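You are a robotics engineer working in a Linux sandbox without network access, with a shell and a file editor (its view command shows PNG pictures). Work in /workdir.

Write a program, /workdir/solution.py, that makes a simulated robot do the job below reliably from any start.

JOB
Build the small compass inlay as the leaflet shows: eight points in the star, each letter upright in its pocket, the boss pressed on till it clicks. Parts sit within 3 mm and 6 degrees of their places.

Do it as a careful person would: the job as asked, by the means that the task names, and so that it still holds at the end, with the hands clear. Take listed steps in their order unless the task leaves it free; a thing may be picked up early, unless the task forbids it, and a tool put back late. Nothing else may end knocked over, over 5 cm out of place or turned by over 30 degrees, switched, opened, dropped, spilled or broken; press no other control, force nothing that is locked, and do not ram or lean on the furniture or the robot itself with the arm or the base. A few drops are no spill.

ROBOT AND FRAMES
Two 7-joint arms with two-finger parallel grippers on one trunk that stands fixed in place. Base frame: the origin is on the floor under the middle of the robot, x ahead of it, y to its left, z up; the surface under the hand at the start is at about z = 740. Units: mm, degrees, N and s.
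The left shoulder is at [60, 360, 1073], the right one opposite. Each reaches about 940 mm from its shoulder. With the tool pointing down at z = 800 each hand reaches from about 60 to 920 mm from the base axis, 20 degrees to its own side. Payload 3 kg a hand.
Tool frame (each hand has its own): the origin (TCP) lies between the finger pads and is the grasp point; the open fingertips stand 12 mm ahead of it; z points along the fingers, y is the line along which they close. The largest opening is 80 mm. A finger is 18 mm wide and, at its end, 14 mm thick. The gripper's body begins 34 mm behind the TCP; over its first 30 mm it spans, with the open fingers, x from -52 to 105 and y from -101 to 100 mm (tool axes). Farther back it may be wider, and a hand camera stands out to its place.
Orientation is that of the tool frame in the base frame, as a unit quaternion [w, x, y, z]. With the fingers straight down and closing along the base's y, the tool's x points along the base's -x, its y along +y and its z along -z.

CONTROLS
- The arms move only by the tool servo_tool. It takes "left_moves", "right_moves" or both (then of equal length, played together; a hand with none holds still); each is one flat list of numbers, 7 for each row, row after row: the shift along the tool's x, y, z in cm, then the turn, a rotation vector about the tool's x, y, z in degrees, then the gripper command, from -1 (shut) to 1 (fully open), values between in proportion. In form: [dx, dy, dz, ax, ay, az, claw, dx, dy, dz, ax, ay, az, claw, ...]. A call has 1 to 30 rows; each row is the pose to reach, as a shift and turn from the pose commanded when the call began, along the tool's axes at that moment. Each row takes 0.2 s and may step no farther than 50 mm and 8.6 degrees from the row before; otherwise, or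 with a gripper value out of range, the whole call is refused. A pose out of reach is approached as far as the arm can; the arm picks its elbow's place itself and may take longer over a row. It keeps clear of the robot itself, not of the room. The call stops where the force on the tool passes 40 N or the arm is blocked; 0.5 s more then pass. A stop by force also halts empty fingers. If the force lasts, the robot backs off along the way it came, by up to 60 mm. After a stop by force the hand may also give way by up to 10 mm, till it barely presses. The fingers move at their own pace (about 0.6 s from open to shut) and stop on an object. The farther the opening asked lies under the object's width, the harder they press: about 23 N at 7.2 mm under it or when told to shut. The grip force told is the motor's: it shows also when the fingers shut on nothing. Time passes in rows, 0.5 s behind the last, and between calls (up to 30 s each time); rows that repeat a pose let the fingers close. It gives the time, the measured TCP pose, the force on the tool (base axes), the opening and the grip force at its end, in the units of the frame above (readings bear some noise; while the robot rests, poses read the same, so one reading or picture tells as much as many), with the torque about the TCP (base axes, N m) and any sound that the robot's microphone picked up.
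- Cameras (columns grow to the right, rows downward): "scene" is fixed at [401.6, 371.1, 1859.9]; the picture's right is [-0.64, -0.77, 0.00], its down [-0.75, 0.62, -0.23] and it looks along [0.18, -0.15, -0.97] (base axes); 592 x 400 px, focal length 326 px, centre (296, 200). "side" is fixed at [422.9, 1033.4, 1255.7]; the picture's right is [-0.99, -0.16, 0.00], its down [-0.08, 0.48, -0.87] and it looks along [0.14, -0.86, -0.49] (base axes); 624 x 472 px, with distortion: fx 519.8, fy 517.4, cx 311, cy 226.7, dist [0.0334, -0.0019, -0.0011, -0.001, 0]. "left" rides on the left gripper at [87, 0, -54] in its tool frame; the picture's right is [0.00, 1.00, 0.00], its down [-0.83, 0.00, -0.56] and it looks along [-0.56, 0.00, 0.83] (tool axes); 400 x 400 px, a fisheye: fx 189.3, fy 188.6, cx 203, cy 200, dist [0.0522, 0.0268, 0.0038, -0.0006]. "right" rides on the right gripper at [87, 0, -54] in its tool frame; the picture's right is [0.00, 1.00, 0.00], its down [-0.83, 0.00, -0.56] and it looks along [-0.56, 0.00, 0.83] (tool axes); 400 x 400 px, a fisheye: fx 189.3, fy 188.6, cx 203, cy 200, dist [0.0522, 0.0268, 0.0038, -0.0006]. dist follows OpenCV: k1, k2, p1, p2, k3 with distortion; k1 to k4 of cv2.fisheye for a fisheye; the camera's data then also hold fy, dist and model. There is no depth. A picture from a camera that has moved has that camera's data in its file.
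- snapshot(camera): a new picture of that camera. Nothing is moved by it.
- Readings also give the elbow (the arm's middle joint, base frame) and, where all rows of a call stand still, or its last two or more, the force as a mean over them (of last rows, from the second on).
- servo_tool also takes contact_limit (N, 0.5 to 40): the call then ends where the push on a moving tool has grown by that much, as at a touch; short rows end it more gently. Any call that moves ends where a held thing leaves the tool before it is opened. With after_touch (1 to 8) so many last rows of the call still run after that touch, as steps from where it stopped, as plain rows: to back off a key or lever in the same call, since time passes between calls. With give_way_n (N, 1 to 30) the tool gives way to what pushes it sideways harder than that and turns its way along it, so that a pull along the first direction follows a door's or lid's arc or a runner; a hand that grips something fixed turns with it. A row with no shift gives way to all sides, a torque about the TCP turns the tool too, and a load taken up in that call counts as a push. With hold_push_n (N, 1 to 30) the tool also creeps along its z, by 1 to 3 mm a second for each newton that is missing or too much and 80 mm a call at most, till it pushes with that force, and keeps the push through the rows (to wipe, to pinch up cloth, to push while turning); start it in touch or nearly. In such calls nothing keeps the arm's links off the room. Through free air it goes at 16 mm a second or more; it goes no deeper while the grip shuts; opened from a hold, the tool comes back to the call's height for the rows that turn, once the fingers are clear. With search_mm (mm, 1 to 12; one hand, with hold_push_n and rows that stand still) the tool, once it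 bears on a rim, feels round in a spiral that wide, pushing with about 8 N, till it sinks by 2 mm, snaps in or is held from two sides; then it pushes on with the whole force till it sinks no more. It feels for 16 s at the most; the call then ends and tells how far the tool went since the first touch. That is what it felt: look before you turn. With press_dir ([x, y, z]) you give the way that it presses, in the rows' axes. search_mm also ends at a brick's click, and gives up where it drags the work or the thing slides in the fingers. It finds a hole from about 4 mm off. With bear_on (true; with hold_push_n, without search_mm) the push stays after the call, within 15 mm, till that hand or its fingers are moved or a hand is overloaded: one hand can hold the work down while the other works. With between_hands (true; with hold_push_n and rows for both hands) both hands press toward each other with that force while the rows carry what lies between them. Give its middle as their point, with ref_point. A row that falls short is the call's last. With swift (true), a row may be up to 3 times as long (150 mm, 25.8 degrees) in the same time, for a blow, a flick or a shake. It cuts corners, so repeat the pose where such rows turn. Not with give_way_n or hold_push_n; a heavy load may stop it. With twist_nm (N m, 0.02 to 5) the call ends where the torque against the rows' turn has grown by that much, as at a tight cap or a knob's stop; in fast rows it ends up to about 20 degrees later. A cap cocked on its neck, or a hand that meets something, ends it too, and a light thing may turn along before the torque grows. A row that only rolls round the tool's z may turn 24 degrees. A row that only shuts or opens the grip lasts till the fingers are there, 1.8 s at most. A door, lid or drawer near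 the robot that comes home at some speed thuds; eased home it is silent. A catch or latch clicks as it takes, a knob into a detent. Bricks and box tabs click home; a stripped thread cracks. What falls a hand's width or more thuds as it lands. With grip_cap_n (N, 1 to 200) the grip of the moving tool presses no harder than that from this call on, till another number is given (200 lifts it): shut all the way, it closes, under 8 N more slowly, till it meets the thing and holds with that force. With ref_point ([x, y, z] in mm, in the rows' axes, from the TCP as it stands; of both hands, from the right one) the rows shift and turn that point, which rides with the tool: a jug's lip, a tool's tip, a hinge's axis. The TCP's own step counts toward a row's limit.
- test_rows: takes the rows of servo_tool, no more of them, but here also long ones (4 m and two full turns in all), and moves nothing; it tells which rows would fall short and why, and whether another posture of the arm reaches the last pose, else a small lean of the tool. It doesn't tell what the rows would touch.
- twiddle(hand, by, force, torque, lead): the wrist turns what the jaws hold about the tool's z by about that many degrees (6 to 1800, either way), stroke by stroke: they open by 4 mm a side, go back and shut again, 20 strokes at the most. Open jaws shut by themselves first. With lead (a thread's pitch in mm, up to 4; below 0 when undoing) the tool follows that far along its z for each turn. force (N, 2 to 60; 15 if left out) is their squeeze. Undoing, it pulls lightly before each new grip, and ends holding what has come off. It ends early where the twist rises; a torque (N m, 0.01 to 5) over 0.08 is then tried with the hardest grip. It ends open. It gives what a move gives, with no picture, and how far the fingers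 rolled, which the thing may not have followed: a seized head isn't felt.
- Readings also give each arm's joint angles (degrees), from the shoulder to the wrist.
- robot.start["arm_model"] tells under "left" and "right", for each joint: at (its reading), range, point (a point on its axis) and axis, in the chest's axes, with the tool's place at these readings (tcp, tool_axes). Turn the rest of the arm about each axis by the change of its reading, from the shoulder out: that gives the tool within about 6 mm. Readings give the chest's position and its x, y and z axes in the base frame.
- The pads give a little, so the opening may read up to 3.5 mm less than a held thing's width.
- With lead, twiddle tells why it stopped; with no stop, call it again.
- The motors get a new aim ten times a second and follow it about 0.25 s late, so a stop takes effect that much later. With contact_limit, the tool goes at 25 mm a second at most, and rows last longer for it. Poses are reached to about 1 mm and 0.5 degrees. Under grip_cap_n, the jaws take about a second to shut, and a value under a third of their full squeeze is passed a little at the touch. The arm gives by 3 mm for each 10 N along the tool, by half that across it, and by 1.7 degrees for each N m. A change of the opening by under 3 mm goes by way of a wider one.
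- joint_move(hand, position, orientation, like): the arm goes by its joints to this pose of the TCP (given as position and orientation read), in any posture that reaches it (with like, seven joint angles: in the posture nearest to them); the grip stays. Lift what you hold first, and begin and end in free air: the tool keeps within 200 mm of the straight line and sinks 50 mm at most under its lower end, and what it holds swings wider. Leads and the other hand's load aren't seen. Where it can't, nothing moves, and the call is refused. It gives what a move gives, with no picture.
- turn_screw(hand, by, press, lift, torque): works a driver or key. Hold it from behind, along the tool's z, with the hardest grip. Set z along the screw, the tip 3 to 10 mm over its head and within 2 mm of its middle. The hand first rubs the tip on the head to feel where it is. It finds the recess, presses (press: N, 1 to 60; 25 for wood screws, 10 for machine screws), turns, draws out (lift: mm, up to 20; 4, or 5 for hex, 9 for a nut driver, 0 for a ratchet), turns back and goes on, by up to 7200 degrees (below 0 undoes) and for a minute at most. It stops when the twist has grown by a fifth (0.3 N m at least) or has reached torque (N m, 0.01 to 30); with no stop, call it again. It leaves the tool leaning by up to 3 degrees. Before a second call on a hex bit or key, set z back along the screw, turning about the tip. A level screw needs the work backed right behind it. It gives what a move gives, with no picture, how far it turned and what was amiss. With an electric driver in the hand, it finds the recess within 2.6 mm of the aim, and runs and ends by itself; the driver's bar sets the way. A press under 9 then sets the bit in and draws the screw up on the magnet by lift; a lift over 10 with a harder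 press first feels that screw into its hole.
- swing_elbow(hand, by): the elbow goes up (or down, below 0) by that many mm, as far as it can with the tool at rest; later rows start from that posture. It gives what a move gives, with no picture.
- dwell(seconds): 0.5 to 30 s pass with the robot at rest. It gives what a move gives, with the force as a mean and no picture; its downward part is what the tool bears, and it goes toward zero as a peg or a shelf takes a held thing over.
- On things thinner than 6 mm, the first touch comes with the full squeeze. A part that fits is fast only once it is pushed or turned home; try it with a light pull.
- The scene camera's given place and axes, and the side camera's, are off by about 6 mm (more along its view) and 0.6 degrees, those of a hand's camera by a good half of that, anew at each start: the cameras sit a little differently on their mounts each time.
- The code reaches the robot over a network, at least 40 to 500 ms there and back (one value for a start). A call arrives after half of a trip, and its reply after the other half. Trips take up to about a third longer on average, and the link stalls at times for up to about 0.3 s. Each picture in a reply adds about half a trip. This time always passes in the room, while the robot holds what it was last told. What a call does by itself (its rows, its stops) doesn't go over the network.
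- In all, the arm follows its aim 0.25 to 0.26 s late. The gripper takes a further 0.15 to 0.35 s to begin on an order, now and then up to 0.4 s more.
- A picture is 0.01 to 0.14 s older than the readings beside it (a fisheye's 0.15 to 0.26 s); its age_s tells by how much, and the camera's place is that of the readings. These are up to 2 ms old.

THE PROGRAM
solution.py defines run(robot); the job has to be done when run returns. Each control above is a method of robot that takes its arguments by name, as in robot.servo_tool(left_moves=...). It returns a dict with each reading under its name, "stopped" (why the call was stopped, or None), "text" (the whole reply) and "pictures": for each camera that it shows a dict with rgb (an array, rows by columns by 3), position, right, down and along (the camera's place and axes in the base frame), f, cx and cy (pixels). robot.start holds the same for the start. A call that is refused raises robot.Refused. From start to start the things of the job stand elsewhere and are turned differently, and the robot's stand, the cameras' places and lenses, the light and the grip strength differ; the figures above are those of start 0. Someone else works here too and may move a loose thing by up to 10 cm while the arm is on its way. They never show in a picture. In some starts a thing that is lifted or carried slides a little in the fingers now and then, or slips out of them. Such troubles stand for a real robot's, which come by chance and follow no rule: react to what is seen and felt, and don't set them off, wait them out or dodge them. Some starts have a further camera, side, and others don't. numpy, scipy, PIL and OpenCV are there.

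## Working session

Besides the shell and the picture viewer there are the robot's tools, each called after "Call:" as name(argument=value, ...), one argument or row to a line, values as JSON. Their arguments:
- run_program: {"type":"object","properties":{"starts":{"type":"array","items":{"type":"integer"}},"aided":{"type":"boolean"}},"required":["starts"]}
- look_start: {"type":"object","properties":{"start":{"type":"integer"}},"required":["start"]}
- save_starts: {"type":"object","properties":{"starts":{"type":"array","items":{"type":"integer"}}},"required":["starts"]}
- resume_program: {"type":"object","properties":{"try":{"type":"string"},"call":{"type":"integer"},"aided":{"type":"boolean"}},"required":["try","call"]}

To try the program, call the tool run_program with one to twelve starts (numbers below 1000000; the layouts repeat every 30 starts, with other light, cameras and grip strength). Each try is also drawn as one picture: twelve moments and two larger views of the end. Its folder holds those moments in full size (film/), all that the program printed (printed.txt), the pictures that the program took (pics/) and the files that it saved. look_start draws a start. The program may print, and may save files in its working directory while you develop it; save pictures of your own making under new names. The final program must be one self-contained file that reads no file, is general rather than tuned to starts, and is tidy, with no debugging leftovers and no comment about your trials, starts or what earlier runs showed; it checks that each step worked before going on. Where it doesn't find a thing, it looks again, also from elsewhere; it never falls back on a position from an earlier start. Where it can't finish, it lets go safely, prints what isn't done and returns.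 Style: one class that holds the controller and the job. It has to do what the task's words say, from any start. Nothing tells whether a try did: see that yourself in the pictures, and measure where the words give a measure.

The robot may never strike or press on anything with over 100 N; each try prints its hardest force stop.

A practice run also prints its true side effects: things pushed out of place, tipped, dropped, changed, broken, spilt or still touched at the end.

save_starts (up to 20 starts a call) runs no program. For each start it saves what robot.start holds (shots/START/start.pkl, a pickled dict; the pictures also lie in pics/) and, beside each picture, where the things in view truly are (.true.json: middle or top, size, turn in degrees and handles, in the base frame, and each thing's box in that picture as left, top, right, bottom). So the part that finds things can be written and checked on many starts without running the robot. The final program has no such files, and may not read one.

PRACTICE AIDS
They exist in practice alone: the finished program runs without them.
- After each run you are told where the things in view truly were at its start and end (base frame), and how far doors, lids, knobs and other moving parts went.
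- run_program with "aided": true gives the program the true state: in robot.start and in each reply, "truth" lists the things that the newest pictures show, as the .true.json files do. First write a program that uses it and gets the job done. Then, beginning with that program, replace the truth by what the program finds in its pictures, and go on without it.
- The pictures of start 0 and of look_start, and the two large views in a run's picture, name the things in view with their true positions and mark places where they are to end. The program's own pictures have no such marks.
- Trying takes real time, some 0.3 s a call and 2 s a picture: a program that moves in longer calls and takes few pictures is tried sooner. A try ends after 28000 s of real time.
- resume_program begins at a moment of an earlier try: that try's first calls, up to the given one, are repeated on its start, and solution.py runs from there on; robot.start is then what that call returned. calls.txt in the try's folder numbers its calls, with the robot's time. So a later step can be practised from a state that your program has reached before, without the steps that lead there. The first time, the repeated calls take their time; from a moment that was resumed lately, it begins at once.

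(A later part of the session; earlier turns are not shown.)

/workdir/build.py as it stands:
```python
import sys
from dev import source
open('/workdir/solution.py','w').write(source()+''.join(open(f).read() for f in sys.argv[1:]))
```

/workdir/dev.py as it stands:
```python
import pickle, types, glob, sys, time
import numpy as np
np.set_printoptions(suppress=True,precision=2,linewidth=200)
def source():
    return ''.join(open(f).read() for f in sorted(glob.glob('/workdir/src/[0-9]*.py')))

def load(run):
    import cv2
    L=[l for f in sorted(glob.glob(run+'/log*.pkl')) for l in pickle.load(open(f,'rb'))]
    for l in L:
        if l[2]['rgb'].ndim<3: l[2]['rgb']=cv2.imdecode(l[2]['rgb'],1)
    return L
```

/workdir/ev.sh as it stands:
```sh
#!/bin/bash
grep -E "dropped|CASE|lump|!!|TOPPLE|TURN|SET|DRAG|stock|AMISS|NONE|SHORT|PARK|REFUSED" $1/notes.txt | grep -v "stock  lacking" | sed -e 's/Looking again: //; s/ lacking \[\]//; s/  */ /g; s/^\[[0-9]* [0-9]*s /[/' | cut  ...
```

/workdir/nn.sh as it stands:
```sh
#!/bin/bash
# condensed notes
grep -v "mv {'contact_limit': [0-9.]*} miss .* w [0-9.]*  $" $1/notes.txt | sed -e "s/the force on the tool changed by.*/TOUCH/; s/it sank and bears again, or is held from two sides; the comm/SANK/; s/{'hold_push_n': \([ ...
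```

Call:
run_program(
  starts=[77,78,80,83,87,88,89],
)

```text
start 77: the program ran to its end; ended at 898 s after 402 calls; force stops 0; side effects: none; picture: runs/027_start77/film.png
truly, at the start (base frame, mm): routed inlay panel middle [683.0, 60.0, 762.0], turned -92.0 degrees; cream compass point middle [506.0, 441.0, 750.0], turned 79.0 degrees; cream compass point middle [748.0, -230.0, 750.0], turned -9.0 degrees; cream compass point middle [852.0, -327.0, 750.0], turned -94.0 degrees; cream compass point middle [807.0, 466.0, 750.0], turned 103.0 degrees; orange compass point middle [631.0, -246.0, 750.0], turned -91.0 degrees; orange compass point middle [748.0, 310.0, 750.0], turned 139.0 degrees; orange compass point middle [715.0, -400.0, 750.0], turned -41.0 degrees; orange compass point middle [600.0, 298.0, 750.0], turned -85.0 degrees; north letter tile middle [480.0, -177.0, 750.0], turned -128.0 degrees; east letter tile middle [661.0, 404.0, 750.0], turned -13.0 degrees; south letter tile middle [671.0, 565.0, 750.0], turned 139.0 degrees; west letter tile middle [605.0, -167.0, 750.0], turned 44.0 degrees; brass center boss middle [890.0, -196.0, 750.0], turned 48.0 degrees; leaflet middle [991.0, 157.0, 873.0], turned -93.0 degrees
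truly, at the end (base frame, mm): routed inlay panel middle [683.0, 60.0, 762.0], turned -92.0 degrees; cream compass point middle [670.0, 117.0, 765.0], turned -2.0 degrees; cream compass point middle [613.0, 61.0, 765.0], turned 88.0 degrees; cream compass point middle [667.0, 3.0, 765.0], turned 178.0 degrees; cream compass point middle [726.0, 57.0, 765.0], turned -92.0 degrees; orange compass point middle [627.0, 21.0, 765.0], turned 133.0 degrees; orange compass point middle [711.0, 99.0, 765.0], turned -47.0 degrees; orange compass point middle [708.0, 18.0, 765.0], turned -137.0 degrees; orange compass point middle [630.0, 102.0, 765.0], turned 42.0 degrees; north letter tile middle [799.0, 55.0, 765.0], turned -92.0 degrees; east letter tile middle [665.0, -70.0, 765.0], turned -92.0 degrees; south letter tile middle [539.0, 65.0, 765.0], turned -92.0 degrees; west letter tile middle [673.0, 190.0, 765.0], turned -92.0 degrees; brass center boss middle [669.0, 60.0, 785.0], turned 41.0 degrees; sample box left lid wing middle [477.0, -692.0, 741.0], turned to 0.0 degrees (shut 90.0, open 0.0); sample box lid flap middle [603.0, -594.0, 741.0], turned to 0.0 degrees (shut 90.0, open 0.0)
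truly, parts that move: sample box left lid wing turns from 90 (shut) to 0 (open) degrees: 0 at the start, 0 to 0 on the way, 0 at the end; sample box lid flap turns from 90 (shut) to 0 (open) degrees: 0 at the start, 0 to 0 on the way, 0 at the end; sample box right lid wing turns from 90 (shut) to 0 (open) degrees: 0 at the start, 0 to 0 on the way, 0 at the end
the cream part left the fingers. | The compass is built.

start 78: the program ran to its end; ended at 933 s after 484 calls; force stops 1, the hardest at 40 N; side effects: none; picture: runs/027_start78/film.png
truly, at the start (base frame, mm): routed inlay panel middle [703.0, 54.0, 762.0], turned -90.0 degrees; cream compass point middle [775.0, 330.0, 750.0], turned -57.0 degrees; cream compass point middle [867.0, -219.0, 750.0], turned 135.0 degrees; cream compass point middle [453.0, -237.0, 750.0], turned -176.0 degrees; cream compass point middle [570.0, 355.0, 750.0], turned 177.0 degrees; orange compass point middle [454.0, -122.0, 750.0], turned -49.0 degrees; orange compass point middle [663.0, 419.0, 750.0], turned 173.0 degrees; orange compass point middle [572.0, -233.0, 750.0], turned 105.0 degrees; orange compass point middle [645.0, 262.0, 750.0], turned -83.0 degrees; north letter tile middle [749.0, -166.0, 750.0], turned -28.0 degrees; east letter tile middle [517.0, 269.0, 750.0], turned 125.0 degrees; south letter tile middle [430.0, 335.0, 750.0], turned 41.0 degrees; west letter tile middle [786.0, -326.0, 750.0], turned 108.0 degrees; brass center boss middle [893.0, -386.0, 750.0], turned 111.0 degrees; leaflet middle [992.0, 56.0, 873.0], turned -90.0 degrees
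truly, at the end (base frame, mm): routed inlay panel middle [703.0, 54.0, 762.0], turned -90.0 degrees; cream compass point middle [690.0, 110.0, 765.0], turned 0.0 degrees; cream compass point middle [746.0, 54.0, 765.0], turned -91.0 degrees; cream compass point middle [689.0, -4.0, 765.0], turned 179.0 degrees; cream compass point middle [633.0, 54.0, 765.0], turned 90.0 degrees; orange compass point middle [648.0, 14.0, 765.0], turned 135.0 degrees; orange compass point middle [730.0, 94.0, 765.0], turned -46.0 degrees; orange compass point middle [730.0, 14.0, 765.0], turned -136.0 degrees; orange compass point middle [648.0, 95.0, 765.0], turned 44.0 degrees; north letter tile middle [819.0, 53.0, 765.0], turned -90.0 degrees; east letter tile middle [688.0, -76.0, 765.0], turned -90.0 degrees; south letter tile middle [559.0, 54.0, 765.0], turned -90.0 degrees; west letter tile middle [690.0, 184.0, 765.0], turned -90.0 degrees; brass center boss middle [689.0, 54.0, 785.0], turned 114.0 degrees; black clamp knob middle [603.0, 585.0, 751.0], turned 90.0 degrees; sample box lid flap middle [603.0, -644.0, 741.0], turned to 0.0 degrees (shut 90.0, open 0.0)
truly, parts that move: sample box lid flap turns from 90 (shut) to 0 (open) degrees: 0 at the start, 0 to 0 on the way, 0 at the end; sample box left lid wing turns from 90 (shut) to 0 (open) degrees: 0 at the start, 0 to 0 on the way, 0 at the end
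The compass is built.

start 80: the program ran to its end; ended at 817 s after 403 calls; force stops 1, the hardest at 40 N; side effects: none; picture: runs/027_start80/film.png
truly, at the start (base frame, mm): routed inlay panel middle [683.0, -19.0, 762.0], turned -94.0 degrees; cream compass point middle [664.0, 254.0, 750.0], turned -100.0 degrees; cream compass point middle [787.0, -321.0, 750.0], turned 120.0 degrees; cream compass point middle [584.0, -489.0, 750.0], turned 102.0 degrees; cream compass point middle [826.0, 285.0, 750.0], turned -45.0 degrees; orange compass point middle [462.0, -346.0, 750.0], turned -162.0 degrees; orange compass point middle [738.0, 374.0, 750.0], turned 89.0 degrees; orange compass point middle [629.0, -312.0, 750.0], turned -46.0 degrees; orange compass point middle [553.0, 363.0, 750.0], turned 68.0 degrees; north letter tile middle [776.0, -229.0, 750.0], turned -34.0 degrees; east letter tile middle [457.0, 76.0, 750.0], turned 39.0 degrees; south letter tile middle [616.0, 442.0, 750.0], turned -125.0 degrees; west letter tile middle [710.0, -448.0, 750.0], turned 94.0 degrees; brass center boss middle [716.0, -512.0, 750.0], turned 3.0 degrees; sample box lid flap middle [603.0, -694.0, 741.0], turned to 0.0 degrees (shut 90.0, open 0.0)
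truly, at the end (base frame, mm): routed inlay panel middle [683.0, -19.0, 762.0], turned -94.0 degrees; cream compass point middle [612.0, -14.0, 765.0], turned 87.0 degrees; cream compass point middle [666.0, -75.0, 765.0], turned 176.0 degrees; cream compass point middle [728.0, -21.0, 765.0], turned -94.0 degrees; cream compass point middle [672.0, 39.0, 765.0], turned -4.0 degrees; orange compass point middle [626.0, -56.0, 765.0], turned 131.0 degrees; orange compass point middle [713.0, 20.0, 765.0], turned -49.0 degrees; orange compass point middle [708.0, -62.0, 765.0], turned -139.0 degrees; orange compass point middle [631.0, 26.0, 765.0], turned 41.0 degrees; north letter tile middle [800.0, -26.0, 765.0], turned 86.0 degrees; east letter tile middle [661.0, -147.0, 765.0], turned -94.0 degrees; south letter tile middle [539.0, -9.0, 765.0], turned 86.0 degrees; west letter tile middle [678.0, 112.0, 765.0], turned -94.0 degrees; brass center boss middle [669.0, -18.0, 785.0], turned -92.0 degrees; black clamp knob middle [603.0, 535.0, 751.0], turned 90.0 degrees; white stain well middle [683.0, 540.0, 758.0], turned -90.0 degrees
truly, parts that move: sample box lid flap turns from 90 (shut) to 0 (open) degrees: 0 at the start, 0 to 0 on the way, 0 at the end; sample box left lid wing turns from 90 (shut) to 0 (open) degrees: 0 at the start, 0 to 0 on the way, 0 at the end; sample box lid turns from 90 (shut) to 0 (open) degrees: 0 at the start, 0 to 0 on the way, 0 at the end; sample box right lid wing turns from 90 (shut) to 0 (open) degrees: 0 at the start, 0 to 0 on the way, 0 at the end
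the cream part is not where it was seen. | The compass is built.

start 83: the program ran to its end; ended at 882 s after 433 calls; force stops 1, the hardest at 40 N; side effects: none; picture: runs/027_start83/film.png
truly, at the start (base frame, mm): routed inlay panel middle [697.0, 35.0, 762.0], turned -90.0 degrees; cream compass point middle [430.0, 125.0, 750.0], turned -55.0 degrees; cream compass point middle [816.0, -277.0, 750.0], turned -99.0 degrees; cream compass point middle [427.0, -88.0, 750.0], turned -46.0 degrees; cream compass point middle [820.0, 255.0, 750.0], turned -115.0 degrees; orange compass point middle [791.0, -374.0, 750.0], turned 93.0 degrees; orange compass point middle [585.0, 290.0, 750.0], turned 75.0 degrees; orange compass point middle [511.0, -267.0, 750.0], turned 106.0 degrees; orange compass point middle [523.0, 400.0, 750.0], turned 162.0 degrees; north letter tile middle [609.0, -232.0, 750.0], turned -154.0 degrees; east letter tile middle [724.0, 330.0, 750.0], turned 173.0 degrees; south letter tile middle [736.0, 425.0, 750.0], turned -105.0 degrees; west letter tile middle [792.0, -204.0, 750.0], turned -151.0 degrees; brass center boss middle [410.0, -374.0, 750.0], turned 157.0 degrees
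truly, at the end (base frame, mm): routed inlay panel middle [697.0, 36.0, 762.0], turned -90.0 degrees; cream compass point middle [625.0, 37.0, 765.0], turned 90.0 degrees; cream compass point middle [683.0, -21.0, 765.0], turned -180.0 degrees; cream compass point middle [683.0, 94.0, 765.0], turned 0.0 degrees; cream compass point middle [741.0, 35.0, 765.0], turned -90.0 degrees; orange compass point middle [724.0, -6.0, 765.0], turned -135.0 degrees; orange compass point middle [642.0, 77.0, 765.0], turned 45.0 degrees; orange compass point middle [641.0, -5.0, 765.0], turned 135.0 degrees; orange compass point middle [723.0, 75.0, 765.0], turned -46.0 degrees; north letter tile middle [813.0, 35.0, 765.0], turned -90.0 degrees; east letter tile middle [682.0, -95.0, 765.0], turned -90.0 degrees; south letter tile middle [552.0, 36.0, 765.0], turned 90.0 degrees; west letter tile middle [683.0, 165.0, 765.0], turned -90.0 degrees; brass center boss middle [683.0, 36.0, 785.0], turned 69.0 degrees; black clamp knob middle [603.0, 585.0, 751.0], turned 90.0 degrees; sample box lid flap middle [603.0, -644.0, 741.0], turned to 0.0 degrees (shut 90.0, open 0.0)
truly, parts that move: sample box lid flap turns from 90 (shut) to 0 (open) degrees: 0 at the start, 0 to 0 on the way, 0 at the end; sample box left lid wing turns from 90 (shut) to 0 (open) degrees: 0 at the start, 0 to 0 on the way, 0 at the end
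the orange part left the fingers. | The compass is built.

start 87: the program ran to its end; ended at 767 s after 392 calls; force stops 0; side effects: none; picture: runs/027_start87/film.png
truly, at the start (base frame, mm): routed inlay panel middle [697.0, 35.0, 762.0], turned -90.0 degrees; cream compass point middle [812.0, 239.0, 750.0], turned 86.0 degrees; cream compass point middle [619.0, -186.0, 750.0], turned 84.0 degrees; cream compass point middle [408.0, -142.0, 750.0], turned -12.0 degrees; cream compass point middle [782.0, 441.0, 750.0], turned 65.0 degrees; orange compass point middle [699.0, -453.0, 750.0], turned -163.0 degrees; orange compass point middle [645.0, 324.0, 750.0], turned 69.0 degrees; orange compass point middle [774.0, -250.0, 750.0], turned -19.0 degrees; orange compass point middle [411.0, 216.0, 750.0], turned 71.0 degrees; north letter tile middle [549.0, -391.0, 750.0], turned 121.0 degrees; east letter tile middle [611.0, 441.0, 750.0], turned -85.0 degrees; south letter tile middle [623.0, 238.0, 750.0], turned 157.0 degrees; west letter tile middle [702.0, -303.0, 750.0], turned -143.0 degrees; brass center boss middle [772.0, -346.0, 750.0], turned 123.0 degrees
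truly, at the end (base frame, mm): routed inlay panel middle [697.0, 35.0, 762.0], turned -90.0 degrees; cream compass point middle [683.0, 93.0, 765.0], turned 0.0 degrees; cream compass point middle [683.0, -23.0, 765.0], turned -180.0 degrees; cream compass point middle [625.0, 35.0, 765.0], turned 90.0 degrees; cream compass point middle [740.0, 35.0, 765.0], turned -90.0 degrees; orange compass point middle [642.0, -6.0, 765.0], turned 135.0 degrees; orange compass point middle [642.0, 76.0, 765.0], turned 45.0 degrees; orange compass point middle [724.0, -6.0, 765.0], turned -135.0 degrees; orange compass point middle [724.0, 76.0, 765.0], turned -45.0 degrees; north letter tile middle [813.0, 36.0, 765.0], turned -90.0 degrees; east letter tile middle [683.0, -95.0, 765.0], turned -90.0 degrees; south letter tile middle [553.0, 35.0, 765.0], turned -90.0 degrees; west letter tile middle [683.0, 165.0, 765.0], turned -90.0 degrees; brass center boss middle [683.0, 35.0, 785.0], turned 36.0 degrees; black clamp knob middle [603.0, 585.0, 751.0], turned 90.0 degrees; sample box lid flap middle [603.0, -644.0, 741.0], turned to 0.0 degrees (shut 90.0, open 0.0)
truly, parts that move: sample box lid flap turns from 90 (shut) to 0 (open) degrees: 0 at the start, 0 to 0 on the way, 0 at the end; sample box left lid wing turns from 90 (shut) to 0 (open) degrees: 0 at the start, 0 to 0 on the way, 0 at the end; sample box lid turns from 90 (shut) to 0 (open) degrees: 0 at the start, 0 to 0 on the way, 0 at the end
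The compass is built.

start 88: the program ran to its end; ended at 1079 s after 468 calls; force stops 0; side effects: none; picture: runs/027_start88/film.png
truly, at the start (base frame, mm): routed inlay panel middle [695.0, 117.0, 762.0], turned -88.0 degrees; cream compass point middle [622.0, 366.0, 750.0], turned -50.0 degrees; cream compass point middle [828.0, -145.0, 750.0], turned 30.0 degrees; cream compass point middle [601.0, -144.0, 750.0], turned 140.0 degrees; cream compass point middle [655.0, 486.0, 750.0], turned 129.0 degrees; orange compass point middle [647.0, -253.0, 750.0], turned -129.0 degrees; orange compass point middle [808.0, 619.0, 750.0], turned -71.0 degrees; orange compass point middle [523.0, -296.0, 750.0], turned 83.0 degrees; orange compass point middle [779.0, 404.0, 750.0], turned -64.0 degrees; north letter tile middle [368.0, -23.0, 750.0], turned 149.0 degrees; east letter tile middle [447.0, 377.0, 750.0], turned -104.0 degrees; south letter tile middle [539.0, 459.0, 750.0], turned -88.0 degrees; west letter tile middle [692.0, -357.0, 750.0], turned 149.0 degrees; brass center boss middle [912.0, -272.0, 750.0], turned -151.0 degrees; leaflet middle [991.0, 147.0, 873.0], turned -89.0 degrees
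truly, at the end (base frame, mm): routed inlay panel middle [694.0, 117.0, 762.0], turned -87.0 degrees; cream compass point middle [677.0, 173.0, 765.0], turned 2.0 degrees; cream compass point middle [739.0, 118.0, 765.0], turned -87.0 degrees; cream compass point middle [682.0, 59.0, 765.0], turned -177.0 degrees; cream compass point middle [622.0, 114.0, 765.0], turned 92.0 degrees; orange compass point middle [641.0, 74.0, 765.0], turned 138.0 degrees; orange compass point middle [721.0, 77.0, 765.0], turned -132.0 degrees; orange compass point middle [636.0, 156.0, 765.0], turned 47.0 degrees; orange compass point middle [719.0, 157.0, 765.0], turned -42.0 degrees; north letter tile middle [809.0, 122.0, 765.0], turned -87.0 degrees; east letter tile middle [685.0, -14.0, 765.0], turned -87.0 degrees; south letter tile middle [550.0, 110.0, 765.0], turned 92.0 degrees; west letter tile middle [674.0, 245.0, 765.0], turned -88.0 degrees; brass center boss middle [680.0, 116.0, 785.0], turned -177.0 degrees; sample box left lid wing middle [478.0, -642.0, 741.0], turned to 0.0 degrees (shut 90.0, open 0.0); sample box lid flap middle [603.0, -544.0, 741.0], turned to 0.0 degrees (shut 90.0, open 0.0)
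truly, parts that move: sample box left lid wing turns from 90 (shut) to 0 (open) degrees: 0 at the start, 0 to 0 on the way, 0 at the end; sample box lid flap turns from 90 (shut) to 0 (open) degrees: 0 at the start, 0 to 0 on the way, 0 at the end; sample box lid turns from 90 (shut) to 0 (open) degrees: 0 at the start, 0 to 0 on the way, 0 at the end; sample box right lid wing turns from 90 (shut) to 0 (open) degrees: 0 at the start, 0 to 0 on the way, 0 at the end
the cream part left the fingers. | the W part left the fingers. | the boss part left the fingers. | The compass is built.

start 89: the program ran to its end; ended at 803 s after 423 calls; force stops 0; side effects: none; picture: runs/027_start89/film.png
truly, at the start (base frame, mm): routed inlay panel middle [671.0, 7.0, 762.0], turned -94.0 degrees; cream compass point middle [619.0, 295.0, 750.0], turned 40.0 degrees; cream compass point middle [698.0, -278.0, 750.0], turned 118.0 degrees; cream compass point middle [633.0, -423.0, 750.0], turned -42.0 degrees; cream compass point middle [812.0, 349.0, 750.0], turned -46.0 degrees; orange compass point middle [508.0, -216.0, 750.0], turned 75.0 degrees; orange compass point middle [651.0, 425.0, 750.0], turned -46.0 degrees; orange compass point middle [550.0, -312.0, 750.0], turned -1.0 degrees; orange compass point middle [766.0, 262.0, 750.0], turned -84.0 degrees; north letter tile middle [793.0, -218.0, 750.0], turned 40.0 degrees; east letter tile middle [700.0, 514.0, 750.0], turned 159.0 degrees; south letter tile middle [521.0, 420.0, 750.0], turned 154.0 degrees; west letter tile middle [608.0, -219.0, 750.0], turned 91.0 degrees; brass center boss middle [874.0, -252.0, 750.0], turned 168.0 degrees; sample box lid flap middle [603.0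, -644.0, 741.0], turned to 0.0 degrees (shut 90.0, open 0.0)
truly, at the end (base frame, mm): routed inlay panel middle [671.0, 8.0, 762.0], turned -94.0 degrees; cream compass point middle [660.0, 65.0, 765.0], turned -4.0 degrees; cream compass point middle [653.0, -49.0, 765.0], turned 176.0 degrees; cream compass point middle [599.0, 13.0, 765.0], turned 86.0 degrees; cream compass point middle [715.0, 4.0, 765.0], turned -94.0 degrees; orange compass point middle [613.0, -30.0, 765.0], turned 131.0 degrees; orange compass point middle [618.0, 51.0, 765.0], turned 41.0 degrees; orange compass point middle [695.0, -34.0, 765.0], turned -139.0 degrees; orange compass point middle [701.0, 47.0, 765.0], turned -49.0 degrees; north letter tile middle [786.0, 0.0, 765.0], turned 86.0 degrees; east letter tile middle [648.0, -121.0, 765.0], turned -94.0 degrees; south letter tile middle [526.0, 17.0, 765.0], turned -94.0 degrees; west letter tile middle [665.0, 138.0, 765.0], turned -94.0 degrees; brass center boss middle [657.0, 8.0, 785.0], turned 77.0 degrees; black clamp knob middle [603.0, 585.0, 751.0], turned 90.0 degrees; sample box lid flap middle [603.0, -644.0, 741.0], turned to 0.0 degrees (shut 90.0, open 0.0)
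truly, parts that move: sample box lid flap turns from 90 (shut) to 0 (open) degrees: 0 at the start, 0 to 0 on the way, 0 at the end; sample box left lid wing turns from 90 (shut) to 0 (open) degrees: 0 at the start, 0 to 0 on the way, 0 at the end; sample box lid turns from 90 (shut) to 0 (open) degrees: 0 at the start, 0 to 0 on the way, 0 at the end
The compass is built.
```

```bash
cd /workdir; for s in 78 80 83; do echo == $s; grep -n -B4 -A3 "40 N\|passed\|overload" runs/027_start$s/notes.txt | cut -c1-190 | head -20; done; grep -h "mv " runs/027_start*/notes.txt | sed 's/.* w [0-9.]* //' | sort | uniq -c
```

```text
== 78
20-[83 174s p27]  INSERT south point
21-[85 179s p28]    held [0.2 0.6 0. ] [-0.  -0.   0.1] s0.78
22-[86 182s p28]     mv {'contact_limit': 4.0} miss [-1.2 -0.6 -1.5] F [-0.2, -0.2, -0.9] w 37.9  
23-[90 187s p28]     mv {'contact_limit': 3.0} miss [-0.4 -1.4  6. ] F [0.1, 0.3, -0.6] w 37.9 the force on the tool changed by as much as was asked; the c 
24:[91 192s p28]     mv {'hold_push_n': 8, 'search_mm': 4} miss [ 0.7  0.7 -7.9] F [-0.2, -0.2, 1.9] w 37.9 the force on the tool passed its limit at 40 N (the readings 
25-[92 193s p28]     mv {'contact_limit': 2.0} miss [ 6.3 -0.6 -1.9] F [-0.2, 1.5, 0.6] w 37.9 the force on the tool changed by as much as was asked; the c 
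26-[99 206s p31]    meas south point [-1.1 -2.5 -0.7] [-0.  -0.   0.1] 0.06 AMISS
27-[99 206s p31]  DRAG [639.9  53.3 774.3] [-2.5  1.1  0. ] 6
== 80
115-[295 607s p78]  INSERT letter N
116-[297 613s p79]    held [-0.1  0.  -0. ] [-0.  -0.   0.1] s0.92
117-[298 616s p79]     mv {'contact_limit': 4.0} miss [ 0.8 -0.3 -1.1] F [0.1, -0.5, -0.8] w 31.2  
118-[302 621s p79]     mv {'contact_limit': 3.0} miss [0.1 0.  5.5] F [2.0, 0.1, -0.5] w 31.2 the force on the tool changed by as much as was asked; the c 
119:[303 624s p79]     mv {'hold_push_n': 8, 'search_mm': 4} miss [ 0.3  0.6 -6.1] F [-0.8, -1.4, 0.4] w 31.2 the force on the tool passed its limit at 40 N (the readings 
120-[310 637s p82]    meas letter N [ 0.1 -0.   0.2] [ 0.  -0.   0.3] 0.22 
121-[310 637s p82] PICK E [457.4  76.5 759.9] ('right', 90, 0) 6.5
122-[313 644s p83]     mv {'contact_limit': 4.0} miss [-0.2 -1.2 -1.3] F [-1.1, 0.1, -0.6] w 45.0  
== 83
127-[316 654s p82]    held [ 0.1 -0.   0. ] [ 0.   0.  -0.2] s0.85
128-[317 656s p82]     mv {'contact_limit': 4.0} miss [-1.6  0.1 -0.8] F [0.5, -0.2, -0.1] w 31.0  
129-[320 660s p82]     mv {'contact_limit': 3.0} miss [-0.6 -1.1  6.6] F [-0.2, -0.4, 1.7] w 31.0 the force on the tool changed by as much as was asked; the c 
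130-[321 668s p82]     mv {'hold_push_n': 8, 'search_mm': 4} miss [ 0.4 -0.1 -6.6] F [1.0, 1.6, -1.4] w 31.0 it sank and bears again, or is held from two sides; the comm 
131:[323 670s p83]     mv {} miss [-0.1 -1.3  2. ] F [-1.4, -0.8, 1.3] w 41.9 the force on the tool passed its limit at 40 N (the readings 
132-[328 678s p85]    meas letter E [ 0.1  0.4 -0.1] [-0.   0.  -0.1] 0.15 
133-[328 678s p85] PICK N [ 609.2 -233.2  760. ] ('left', 270, -10) 12.0
134-[331 685s p86]     mv {'contact_limit': 4.0} miss [-2.2  0.8 -1.1] F [-1.3, -0.3, -0.3] w 45.0  
    393  
     35 it sank and bears again, or is held from two sides; the comm 
      7 it sank and bears again, or is held from two sides; the comm snap
    104 the force on the tool changed by as much as was asked; the c 
      3 the force on the tool passed its limit at 40 N (the readings 
      5 the held thing left the tool; the commanded pose is now the  
```

```bash
cd /workdir && for s in 77 83 88; do echo == $s; ./nn.sh runs/027_start$s | grep -B5 -A4 "left the fingers" | cut -c1-140; done
```

```text
== 77
[47 101s p19] stock N(480,-177 0.06) c(512,439 0.07) o(751,314 0.07) c(812,468 0.08) o(625,-246 0.09) o(712,-404 0.09) o(593,297 0.10) c(847
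[47 101s p19] PICK cream [511.9 439.3 760.1] ('left', 247.5, 0) 10.5
[57 148s p21] got [ 0.3 0.6 -0.2] [-0.2 -0.4 -0.1] s0.88 37.9
[57 148s p21] INSERT west point
[58 151s p21] mv {} miss [-80.3 166.5 0.4] w 0.0 the held thing left the tool; the commanded pose is now the 
[58 151s p21] !! Looking again: the cream part left the fingers.
[74 190s p27] CASE 0 ([21, 22, 25, 26], [11, 12]) []
[74 190s p27] lump cream 2500 [563. 347.9 751. ] t0 s0.90 d0.12
[74 190s p27] stock c(559,350 0.12) lacking ['orange']
[74 190s p27] stock o(594,298 0.14) lacking []
== 83
[227 455s p61] meas south-east point [-0.2 -1. -0.1] [ 0. 0. -0.1] 0.16 
[227 455s p61] PICK orange [524.5 405.3 760. ] ('left', 67.5, 0) 6.5
[237 471s p63] got [ 0.2 -0.6 -0.4] [-0.2 -0.4 0.1] s0.69 37.9
[237 471s p63] INSERT north-west point
[238 473s p63] mv {} miss [-166.6 280. 1.6] w 0.0 the held thing left the tool; the commanded pose is now the 
[238 473s p63] !! Looking again: the orange part left the fingers.
[244 485s p65] CASE 0 ([63, 64], [59, 60]) []
[244 485s p65] lump orange 2264 [505.4 429.1 750.9] t0 s0.86 d0.23
[244 485s p65] stock o(502,426 0.23) lacking []
[244 485s p65] PICK orange [501.8 426. 760. ] ('left', 247.5, 0) 6.5
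== 88
[120 269s p37] meas south point [-0.8 -0.1 -0.3] [-0. -0. 0.1] 0.04 
[120 269s p37] PICK cream [ 830.3 -150.3 760. ] ('right', 292.5, -10) 12.0
[131 293s p39] got [ 0.2 -1. -0.5] [-0.3 -0.1 -0.3] s0.85 37.8
[131 293s p39] SET DOWN [ 602.7 -125.8 760. ]
[133 301s p39] mv lim3.0 miss [-0.1 -0. 49.7] w 0.0 the held thing left the tool; the commanded pose is now the 
[133 301s p39] !! Looking again: the cream part left the fingers.
[145 324s p43] meas east point [ 0.1 0.3 -0.1] [ 0. -0. 0.3] 0.07 
[145 324s p43] meas south point [-0.3 -0.6 0.4] [-0. -0. 0.1] 0.04 
[145 324s p43] meas west point [-0.3 0.4 0.2] [ 0. -0. 0.4] 0.12 
[149 336s p45] CASE 0 ([39, 40, 43, 44], [35, 36]) []
--
[359 807s p95] meas letter N [-0.2 -0.3 -0.7] [ 0. 0. -0.1] 0.22 
[359 807s p95] PICK W [ 691.2 -356.5 760. ] ('right', 0, 0) 12.0
[370 832s p97] got [ 0.3 -0.3 0.1] [-0.1 -0.2 -0.1] s0.96 31.0
[370 832s p97] SET DOWN [ 636.2 -161. 760. ]
[371 838s p97] mv {} miss [ 2.8 -10.9 -0.3] w 0.1 the held thing left the tool; the commanded pose is now the 
[371 838s p97] !! Looking again: the W part left the fingers.
[377 848s p99] CASE 1 ([97, 98], [93, 94]) []
[377 848s p99] lump W 1316 [ 676.6 -191.4 751.1] t0 s0.94 d0.15
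[377 848s p99] stock W(677,-191 0.15) lacking []
[377 848s p99] PICK W [ 676.6 -191.4 760. ] ('left', 90, 20) 9.6
--
[416 951s p107] meas west point [-0.2 -0.6 -0.2] [ 0. -0. 0.1] 0.26 
[416 951s p107] PICK boss [ 910.7 -272.3 754. ] ('right', 180, 28) 11.5
[429 985s p109] got [ 0.4 0.4 -0.2] [ 0.8 -0.2 -1.4] s0.85 36.9
[429 985s p109] INSERT boss
[430 988s p109] mv {} miss [ 185. -308. -0.3] w 0.0 the held thing left the tool; the commanded pose is now the 
[430 988s p109] !! Looking again: the boss part left the fingers.
[437 1004s p111] CASE 2 ([109, 110], [105, 106]) []
[437 1004s p111] lump boss 1296 [ 917.2 -265.1 747.2] t0 s0.96 d0.22
[437 1004s p111] stock b(917,-265 0.22) lacking []
[437 1004s p111] PICK boss [ 917.2 -265.1 754. ] ('right', 140, 28) 11.5
```

```bash
cd /workdir && grep -c "passed its limit" runs/*/notes.txt | grep -v ":0"; grep -h -B1 -A1 "passed its limit" runs/0[01]*/notes.txt runs/020*/notes.txt | cut -c1-170 | head -30; ./nn.sh runs/027_start83 | grep -A14 "PICK E" | cut -c1-150; ls runs/027_start83
```

```text
runs/014_start54/notes.txt:1
runs/016_start72/notes.txt:1
runs/027_start78/notes.txt:1
runs/027_start80/notes.txt:1
runs/027_start83/notes.txt:1
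[401 782s p98]     mv {'contact_limit': 3.0} miss [0.2 0.2 6.6] F [-0.2, 0.2, 0.0] w 31.0 the force on the tool changed by as much as was asked; the c 
[402 784s p98]     mv {'hold_push_n': 8, 'search_mm': 4} miss [-1.4  0.2 -7.4] F [-1.7, -0.4, 0.7] w 31.0 the force on the tool passed its limit at 40 N (the readings 
[409 794s p101]    meas letter N [ 0.5  0.3 -0.8] [-0.   0.  -0.1] 0.16 
--
[359 740s p94]     mv {'contact_limit': 3.0} miss [ 0.2 -0.1  5.6] F [0.0, -0.2, 0.6] w 31.3 the force on the tool changed by as much as was asked; the c 
[360 742s p94]     mv {'hold_push_n': 8, 'search_mm': 4} miss [-1.2 -0.5 -6.1] F [0.6, 0.8, -0.1] w 31.3 the force on the tool passed its limit at 40 N (the readings 
[361 742s p95]    panel False [-0. -0.] 0.0 s0.71
[304 632s p79] PICK E [724.2 330.1 760. ] ('left', 90, 0) 6.5
[314 648s p81] got [ 0.2 -0. 0.5] [-0. 0. 0.3] s0.94 31.0
[314 648s p81] INSERT letter E
[316 654s p82] held [ 0.1 -0. 0. ] [ 0. 0. -0.2] s0.85
[320 660s p82] mv lim3.0 miss [-0.6 -1.1 6.6] w 31.0 TOUCH
[321 668s p82] mv search8 miss [ 0.4 -0.1 -6.6] w 31.0 SANK 
[323 670s p83] mv {} miss [-0.1 -1.3 2. ] w 41.9 the force on the tool passed its limit at 40 N (the readings 
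[328 678s p85] meas letter E [ 0.1 0.4 -0.1] [-0. 0. -0.1] 0.15 
[328 678s p85] PICK N [ 609.2 -233.2 760. ] ('left', 270, -10) 12.0
[339 695s p87] got [-0.2 -0.4 0.4] [-0.1 -0.1 -0.4] s0.91 31.2
[339 695s p87] INSERT letter N
[341 700s p88] held [ 0.1 0. -0. ] [0. 0. 0.2] s0.86
[346 708s p88] mv lim3.0 miss [-1.1 0.3 5.6] w 31.2 TOUCH
[347 716s p88] mv search8 miss [-1.1 -0.1 -6.3] w 31.2 SANK 
[354 727s p91] meas letter N [-0.2 -0.3 -0.7] [-0. -0. -0.2] 0.23 
calls.txt
cases.pkl
film
film.png
log0.pkl
notes.txt
pics
printed.txt
solution.py
```

```bash
cd /workdir && sed -i "s/CHANCE, MODES, PATIENCE = .*/CHANCE, MODES, PATIENCE = 0.95, ['edge', 'edge', 'edge', 'panel'], 10/" ex9.py && python build.py devlog.py ex9.py
```

```text
(no output)
```

Call:
run_program(
  starts=[63,65],
  aided=true,
)

```text
start 63: the program ran to its end; ended at 5202 s after 1589 calls; force stops 0; side effects: none; picture: runs/028_start63/film.png
truly, at the start (base frame, mm): routed inlay panel middle [726.0, 109.0, 762.0], turned -89.0 degrees; cream compass point middle [631.0, 353.0, 750.0], turned 13.0 degrees; cream compass point middle [773.0, -259.0, 750.0], turned -14.0 degrees; cream compass point middle [648.0, -152.0, 750.0], turned -19.0 degrees; cream compass point middle [942.0, 380.0, 750.0], turned -75.0 degrees; orange compass point middle [757.0, -159.0, 750.0], turned -85.0 degrees; orange compass point middle [725.0, 416.0, 750.0], turned -94.0 degrees; orange compass point middle [608.0, -282.0, 750.0], turned 10.0 degrees; orange compass point middle [522.0, 449.0, 750.0], turned 1.0 degrees; north letter tile middle [858.0, -154.0, 750.0], turned -123.0 degrees; east letter tile middle [656.0, 482.0, 750.0], turned -101.0 degrees; south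 letter tile middle [835.0, 506.0, 750.0], turned -108.0 degrees; west letter tile middle [545.0, -138.0, 750.0], turned 80.0 degrees; brass center boss middle [926.0, -231.0, 750.0], turned 178.0 degrees; sample box lid flap middle [653.0, -594.0, 741.0], turned to 0.0 degrees (shut 90.0, open 0.0)
truly, at the end (base frame, mm): routed inlay panel middle [726.0, 109.0, 762.0], turned -89.0 degrees; cream compass point middle [711.0, 166.0, 765.0], turned 1.0 degrees; cream compass point middle [653.0, 108.0, 765.0], turned 91.0 degrees; cream compass point middle [650.0, 24.0, 775.0], turned 55.0 degrees; cream compass point middle [713.0, 50.0, 765.0], turned -179.0 degrees; orange compass point middle [754.0, 69.0, 765.0], turned -134.0 degrees; orange compass point middle [752.0, 151.0, 765.0], turned -44.0 degrees; orange compass point middle [504.0, -34.0, 750.0], turned -1.0 degrees; orange compass point middle [670.0, 149.0, 765.0], turned 46.0 degrees; north letter tile middle [858.0, -154.0, 750.0], turned -123.0 degrees; east letter tile middle [714.0, -21.0, 765.0], turned -89.0 degrees; south letter tile middle [582.0, 106.0, 765.0], turned -89.0 degrees; west letter tile middle [542.0, -74.0, 750.0], turned 113.0 degrees; brass center boss middle [926.0, -231.0, 750.0], turned 178.0 degrees; leaflet middle [1027.0, 69.0, 873.0], turned -91.0 degrees; sample box left lid wing middle [527.0, -692.0, 741.0], turned to 0.0 degrees (shut 90.0, open 0.0)
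truly, parts that move: sample box lid flap turns from 90 (shut) to 0 (open) degrees: 0 at the start, 0 to 0 on the way, 0 at the end; sample box left lid wing turns from 90 (shut) to 0 (open) degrees: 0 at the start, 0 to 0 on the way, 0 at the end; sample box lid turns from 90 (shut) to 0 (open) degrees: 0 at the start, 0 to 0 on the way, 0 at the end
e hand met something on its way down. | the hand met something on its way down. | D. | D. | the E part is not where it was seen. | D. | a finger met something beside the E part. | D. | a finger met something beside the W part. | a finger met something beside the W part. | a finger met something beside the W part. | a finger met something beside the W part. | Not in place: letter N, letter W, boss.

start 65: the program ran to its end; ended at 2379 s after 1000 calls; force stops 0; side effects: none; picture: runs/028_start65/film.png
truly, at the start (base frame, mm): routed inlay panel middle [674.0, 32.0, 762.0], turned -93.0 degrees; cream compass point middle [693.0, 477.0, 750.0], turned 111.0 degrees; cream compass point middle [730.0, -320.0, 750.0], turned 174.0 degrees; cream compass point middle [536.0, -199.0, 750.0], turned 80.0 degrees; cream compass point middle [697.0, 384.0, 750.0], turned -72.0 degrees; orange compass point middle [915.0, -327.0, 750.0], turned -118.0 degrees; orange compass point middle [851.0, 353.0, 750.0], turned 9.0 degrees; orange compass point middle [815.0, -201.0, 750.0], turned 1.0 degrees; orange compass point middle [771.0, 261.0, 750.0], turned -85.0 degrees; north letter tile middle [598.0, -479.0, 750.0], turned -118.0 degrees; east letter tile middle [457.0, 199.0, 750.0], turned -13.0 degrees; south letter tile middle [602.0, 244.0, 750.0], turned -171.0 degrees; west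 letter tile middle [636.0, -315.0, 750.0], turned -136.0 degrees; brass center boss middle [662.0, -201.0, 750.0], turned -117.0 degrees; sample box lid flap middle [603.0, -644.0, 741.0], turned to 0.0 degrees (shut 90.0, open 0.0)
truly, at the end (base frame, mm): routed inlay panel middle [674.0, 32.0, 762.0], turned -93.0 degrees; cream compass point middle [712.0, 183.0, 775.0], turned -145.0 degrees; cream compass point middle [657.0, -25.0, 765.0], turned 176.0 degrees; cream compass point middle [602.0, 35.0, 765.0], turned 87.0 degrees; cream compass point middle [663.0, 90.0, 765.0], turned -3.0 degrees; orange compass point middle [699.0, -11.0, 765.0], turned -138.0 degrees; orange compass point middle [623.0, 75.0, 765.0], turned 42.0 degrees; orange compass point middle [618.0, -6.0, 765.0], turned 132.0 degrees; orange compass point middle [703.0, 72.0, 765.0], turned -48.0 degrees; north letter tile middle [790.0, 26.0, 765.0], turned 87.0 degrees; east letter tile middle [654.0, -97.0, 765.0], turned -93.0 degrees; south letter tile middle [530.0, 39.0, 765.0], turned 87.0 degrees; west letter tile middle [666.0, 162.0, 765.0], turned -93.0 degrees; brass center boss middle [660.0, 32.0, 785.0], turned 53.0 degrees; black clamp knob middle [603.0, 585.0, 751.0], turned 90.0 degrees; sample box lid flap middle [603.0, -644.0, 741.0], turned to 0.0 degrees (shut 90.0, open 0.0)
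truly, parts that move: sample box lid flap turns from 90 (shut) to 0 (open) degrees: 0 at the start, 0 to 0 on the way, 0 at the end; sample box left lid wing turns from 90 (shut) to 0 (open) degrees: 0 at the start, 0 to 0 on the way, 0 at the end; sample box lid turns from 90 (shut) to 0 (open) degrees: 0 at the start, 0 to 0 on the way, 0 at the end
D. | D. | D. | D. | D. | D. | D. | D. | D. | D. | D. | The compass is built.
```

```bash
cd /workdir; ./ev.sh runs/028_start65 130 | grep -v "lump\|!! D" | head -70
```

```text
[p19] stock c(691,381 0.04) c(730,-314 0.05) N(599,-479 0.07) c(543,-200 0.10) S(603,244 0.11) o(910,-325 0.12) c(699,479 0.12) o(
[p21] dropped cream edge [ 587.6 -129.6 818.7]
[p27] CASE 0 ([21, 22, 25, 26], [11, 12]) [('cream c', [578.0, -165.0, 757.0], 90)]
[p27] stock c(575,-175 z759 t90 0.40)
[p27] TOPPLE cream [ 574.5 -175.3 759.1] [ 0.9 -0.4 0. ]
[p27] DRAG [ 591.6 -175.2 778.3] [18.1 20. -0. ] 4
[p33] CASE 1 ([27, 28, 31, 32], [11, 12]) []
[p33] stock c(581,-166 0.16)
[p41] dropped cream edge [ 586.4 -130.5 818.2]
[p47] CASE 2 ([41, 42, 45, 46], [37, 38]) [('cream c', [552.0, -206.0, 750.0], 180)]
[p47] stock c(558,-208 z740 t180 0.53)
[p48] TURN OVER
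[p49] SET DOWN [ 510.5 -173.6 760. ]
[p55] CASE 3 ([49, 50, 53, 54], [37, 38]) []
[p55] stock c(510,-173 0.12)
[p63] dropped cream panel [665.9 113.6 818.5]
[p69] CASE 4 ([63, 64, 67, 68], [59, 60]) [('cream c', [666.0, 118.0, 775.0], 0)]
[p69] stock c(665,112 z785 t0 0.18)
[p70] SET DOWN [ 454. -117.5 760. ]
[p76] CASE 5 ([70, 71, 74, 75], [59, 60]) []
[p76] stock c(454,-117 0.18)
[p84] dropped cream edge [707.3 187.4 818.1]
[p90] CASE 6 ([84, 85, 88, 89], [80, 81]) [('cream c', [710.0, 182.0, 775.0], 0)]
[p97] CASE 7 ([90, 91, 92, 95, 96], [80, 81]) [('cream c', [710.0, 182.0, 775.0], 0)]
[p97] !! LOST north point
[p107] dropped orange edge [768.6 162. 815.2]
[p113] CASE 8 ([107, 108, 111, 112], [103, 104]) [('cream c', [710.0, 182.0, 775.0], 0), ('orange ', [810.0, 234.0, 757.0], 90)]
[p113] stock o(804,243 z759 t90 0.20)
[p113] TOPPLE orange [803.8 243.3 759.1] [ 0.9 -0.4 -0. ]
[p113] DRAG [793.7 229.6 778.3] [ 5.2 -26.5 -0. ] 4
[p119] CASE 9 ([113, 114, 117, 118], [103, 104]) [('cream c', [710.0, 182.0, 775.0], 0)]
[p119] stock o(807,234 0.29)
[p127] dropped orange edge [ 753. -101.3 814.1]
[p133] CASE 10 ([127, 128, 131, 132], [123, 124]) [('cream c', [710.0, 182.0, 775.0], 0), ('orange ', [797.0, -143.0, 750.0], 180)
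[p133] stock o(799,-137 z740 t180 0.29)
[p134] TURN OVER
[p135] SET DOWN [ 510.8 -174. 760. ]
[p139] meas west point [ 1. -2.3 0.1] [ 0. -0. 0.4] 0.13 AMISS
[p139] DRAG [663.4 82.1 775.1] [-0.9 2.4 -0. ] 6
[p143] CASE 11 ([135, 136, 141, 142], [123, 124]) [('cream c', [710.0, 182.0, 775.0], 0)]
[p143] stock o(514,-175 0.12)
[p151] dropped orange edge [ 760.1 -103. 817.5]
[p155] meas south point [-0.1 -2.3 1.1] [-0. -0. 0.3] 0.03 AMISS
[p155] DRAG [610.5 34.9 776.1] [-2.3 0.2 -0. ] 6
[p159] CASE 12 ([151, 152, 157, 158], [147, 148]) [('cream c', [710.0, 182.0, 775.0], 0)]
[p159] stock o(785,-132 0.16)
[p173] dropped E edge [512.9 112.7 819.7]
[p179] CASE 13 ([173, 174, 177, 178], [169, 170]) [('cream c', [710.0, 182.0, 775.0], 0), ('east le', [514.0, 112.0, 775.0], 0)]
[p179] stock E(514,112 z785 t0 0.24)
[p180] SET DOWN [481.5 162. 760. ]
[p186] CASE 14 ([180, 181, 184, 185], [169, 170]) [('cream c', [710.0, 182.0, 775.0], 0)]
[p186] stock E(482,162 0.22)
[p194] dropped W edge [ 647.2 -130.3 818.1]
[p200] CASE 15 ([194, 195, 198, 199], [190, 191]) [('cream c', [710.0, 182.0, 775.0], 0), ('west le', [477.0, -280.0, 750.0], 180)
[p200] stock W(477,-280 z740 t180 0.20)
[p201] TURN OVER
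[p202] SET DOWN [530.3 211. 760. ]
[p208] CASE 16 ([202, 203, 206, 207], [190, 191]) [('cream c', [710.0, 182.0, 775.0], 0)]
[p208] stock W(529,211 0.32)
[p216] dropped N panel [783.7 8.9 817.5]
[p222] CASE 17 ([216, 217, 220, 221], [212, 213]) [('cream c', [713.0, 183.0, 775.0], 0), ('north l', [783.0, 8.0, 775.0], 0)]
[p222] stock N(782,8 z785 t0 0.19)
[p223] SET DOWN [ 592.1 -177.8 760. ]
[p229] CASE 18 ([223, 224, 227, 228], [212, 213]) [('cream c', [713.0, 183.0, 775.0], 0)]
[p229] stock N(592,-179 0.05)
[p237] dropped boss edge [ 661.2 -135.5 819.7]
[p243] CASE 19 ([237, 238, 241, 242], [233, 234]) [('cream c', [713.0, 183.0, 775.0], 0), ('brass c', [659.0, -185.0, 750.0], 180)
[p243] stock b(659,-184 z746 t180 0.09)
[p244] TURN OVER
[p245] SET DOWN [479.2 164. 754. ]
```

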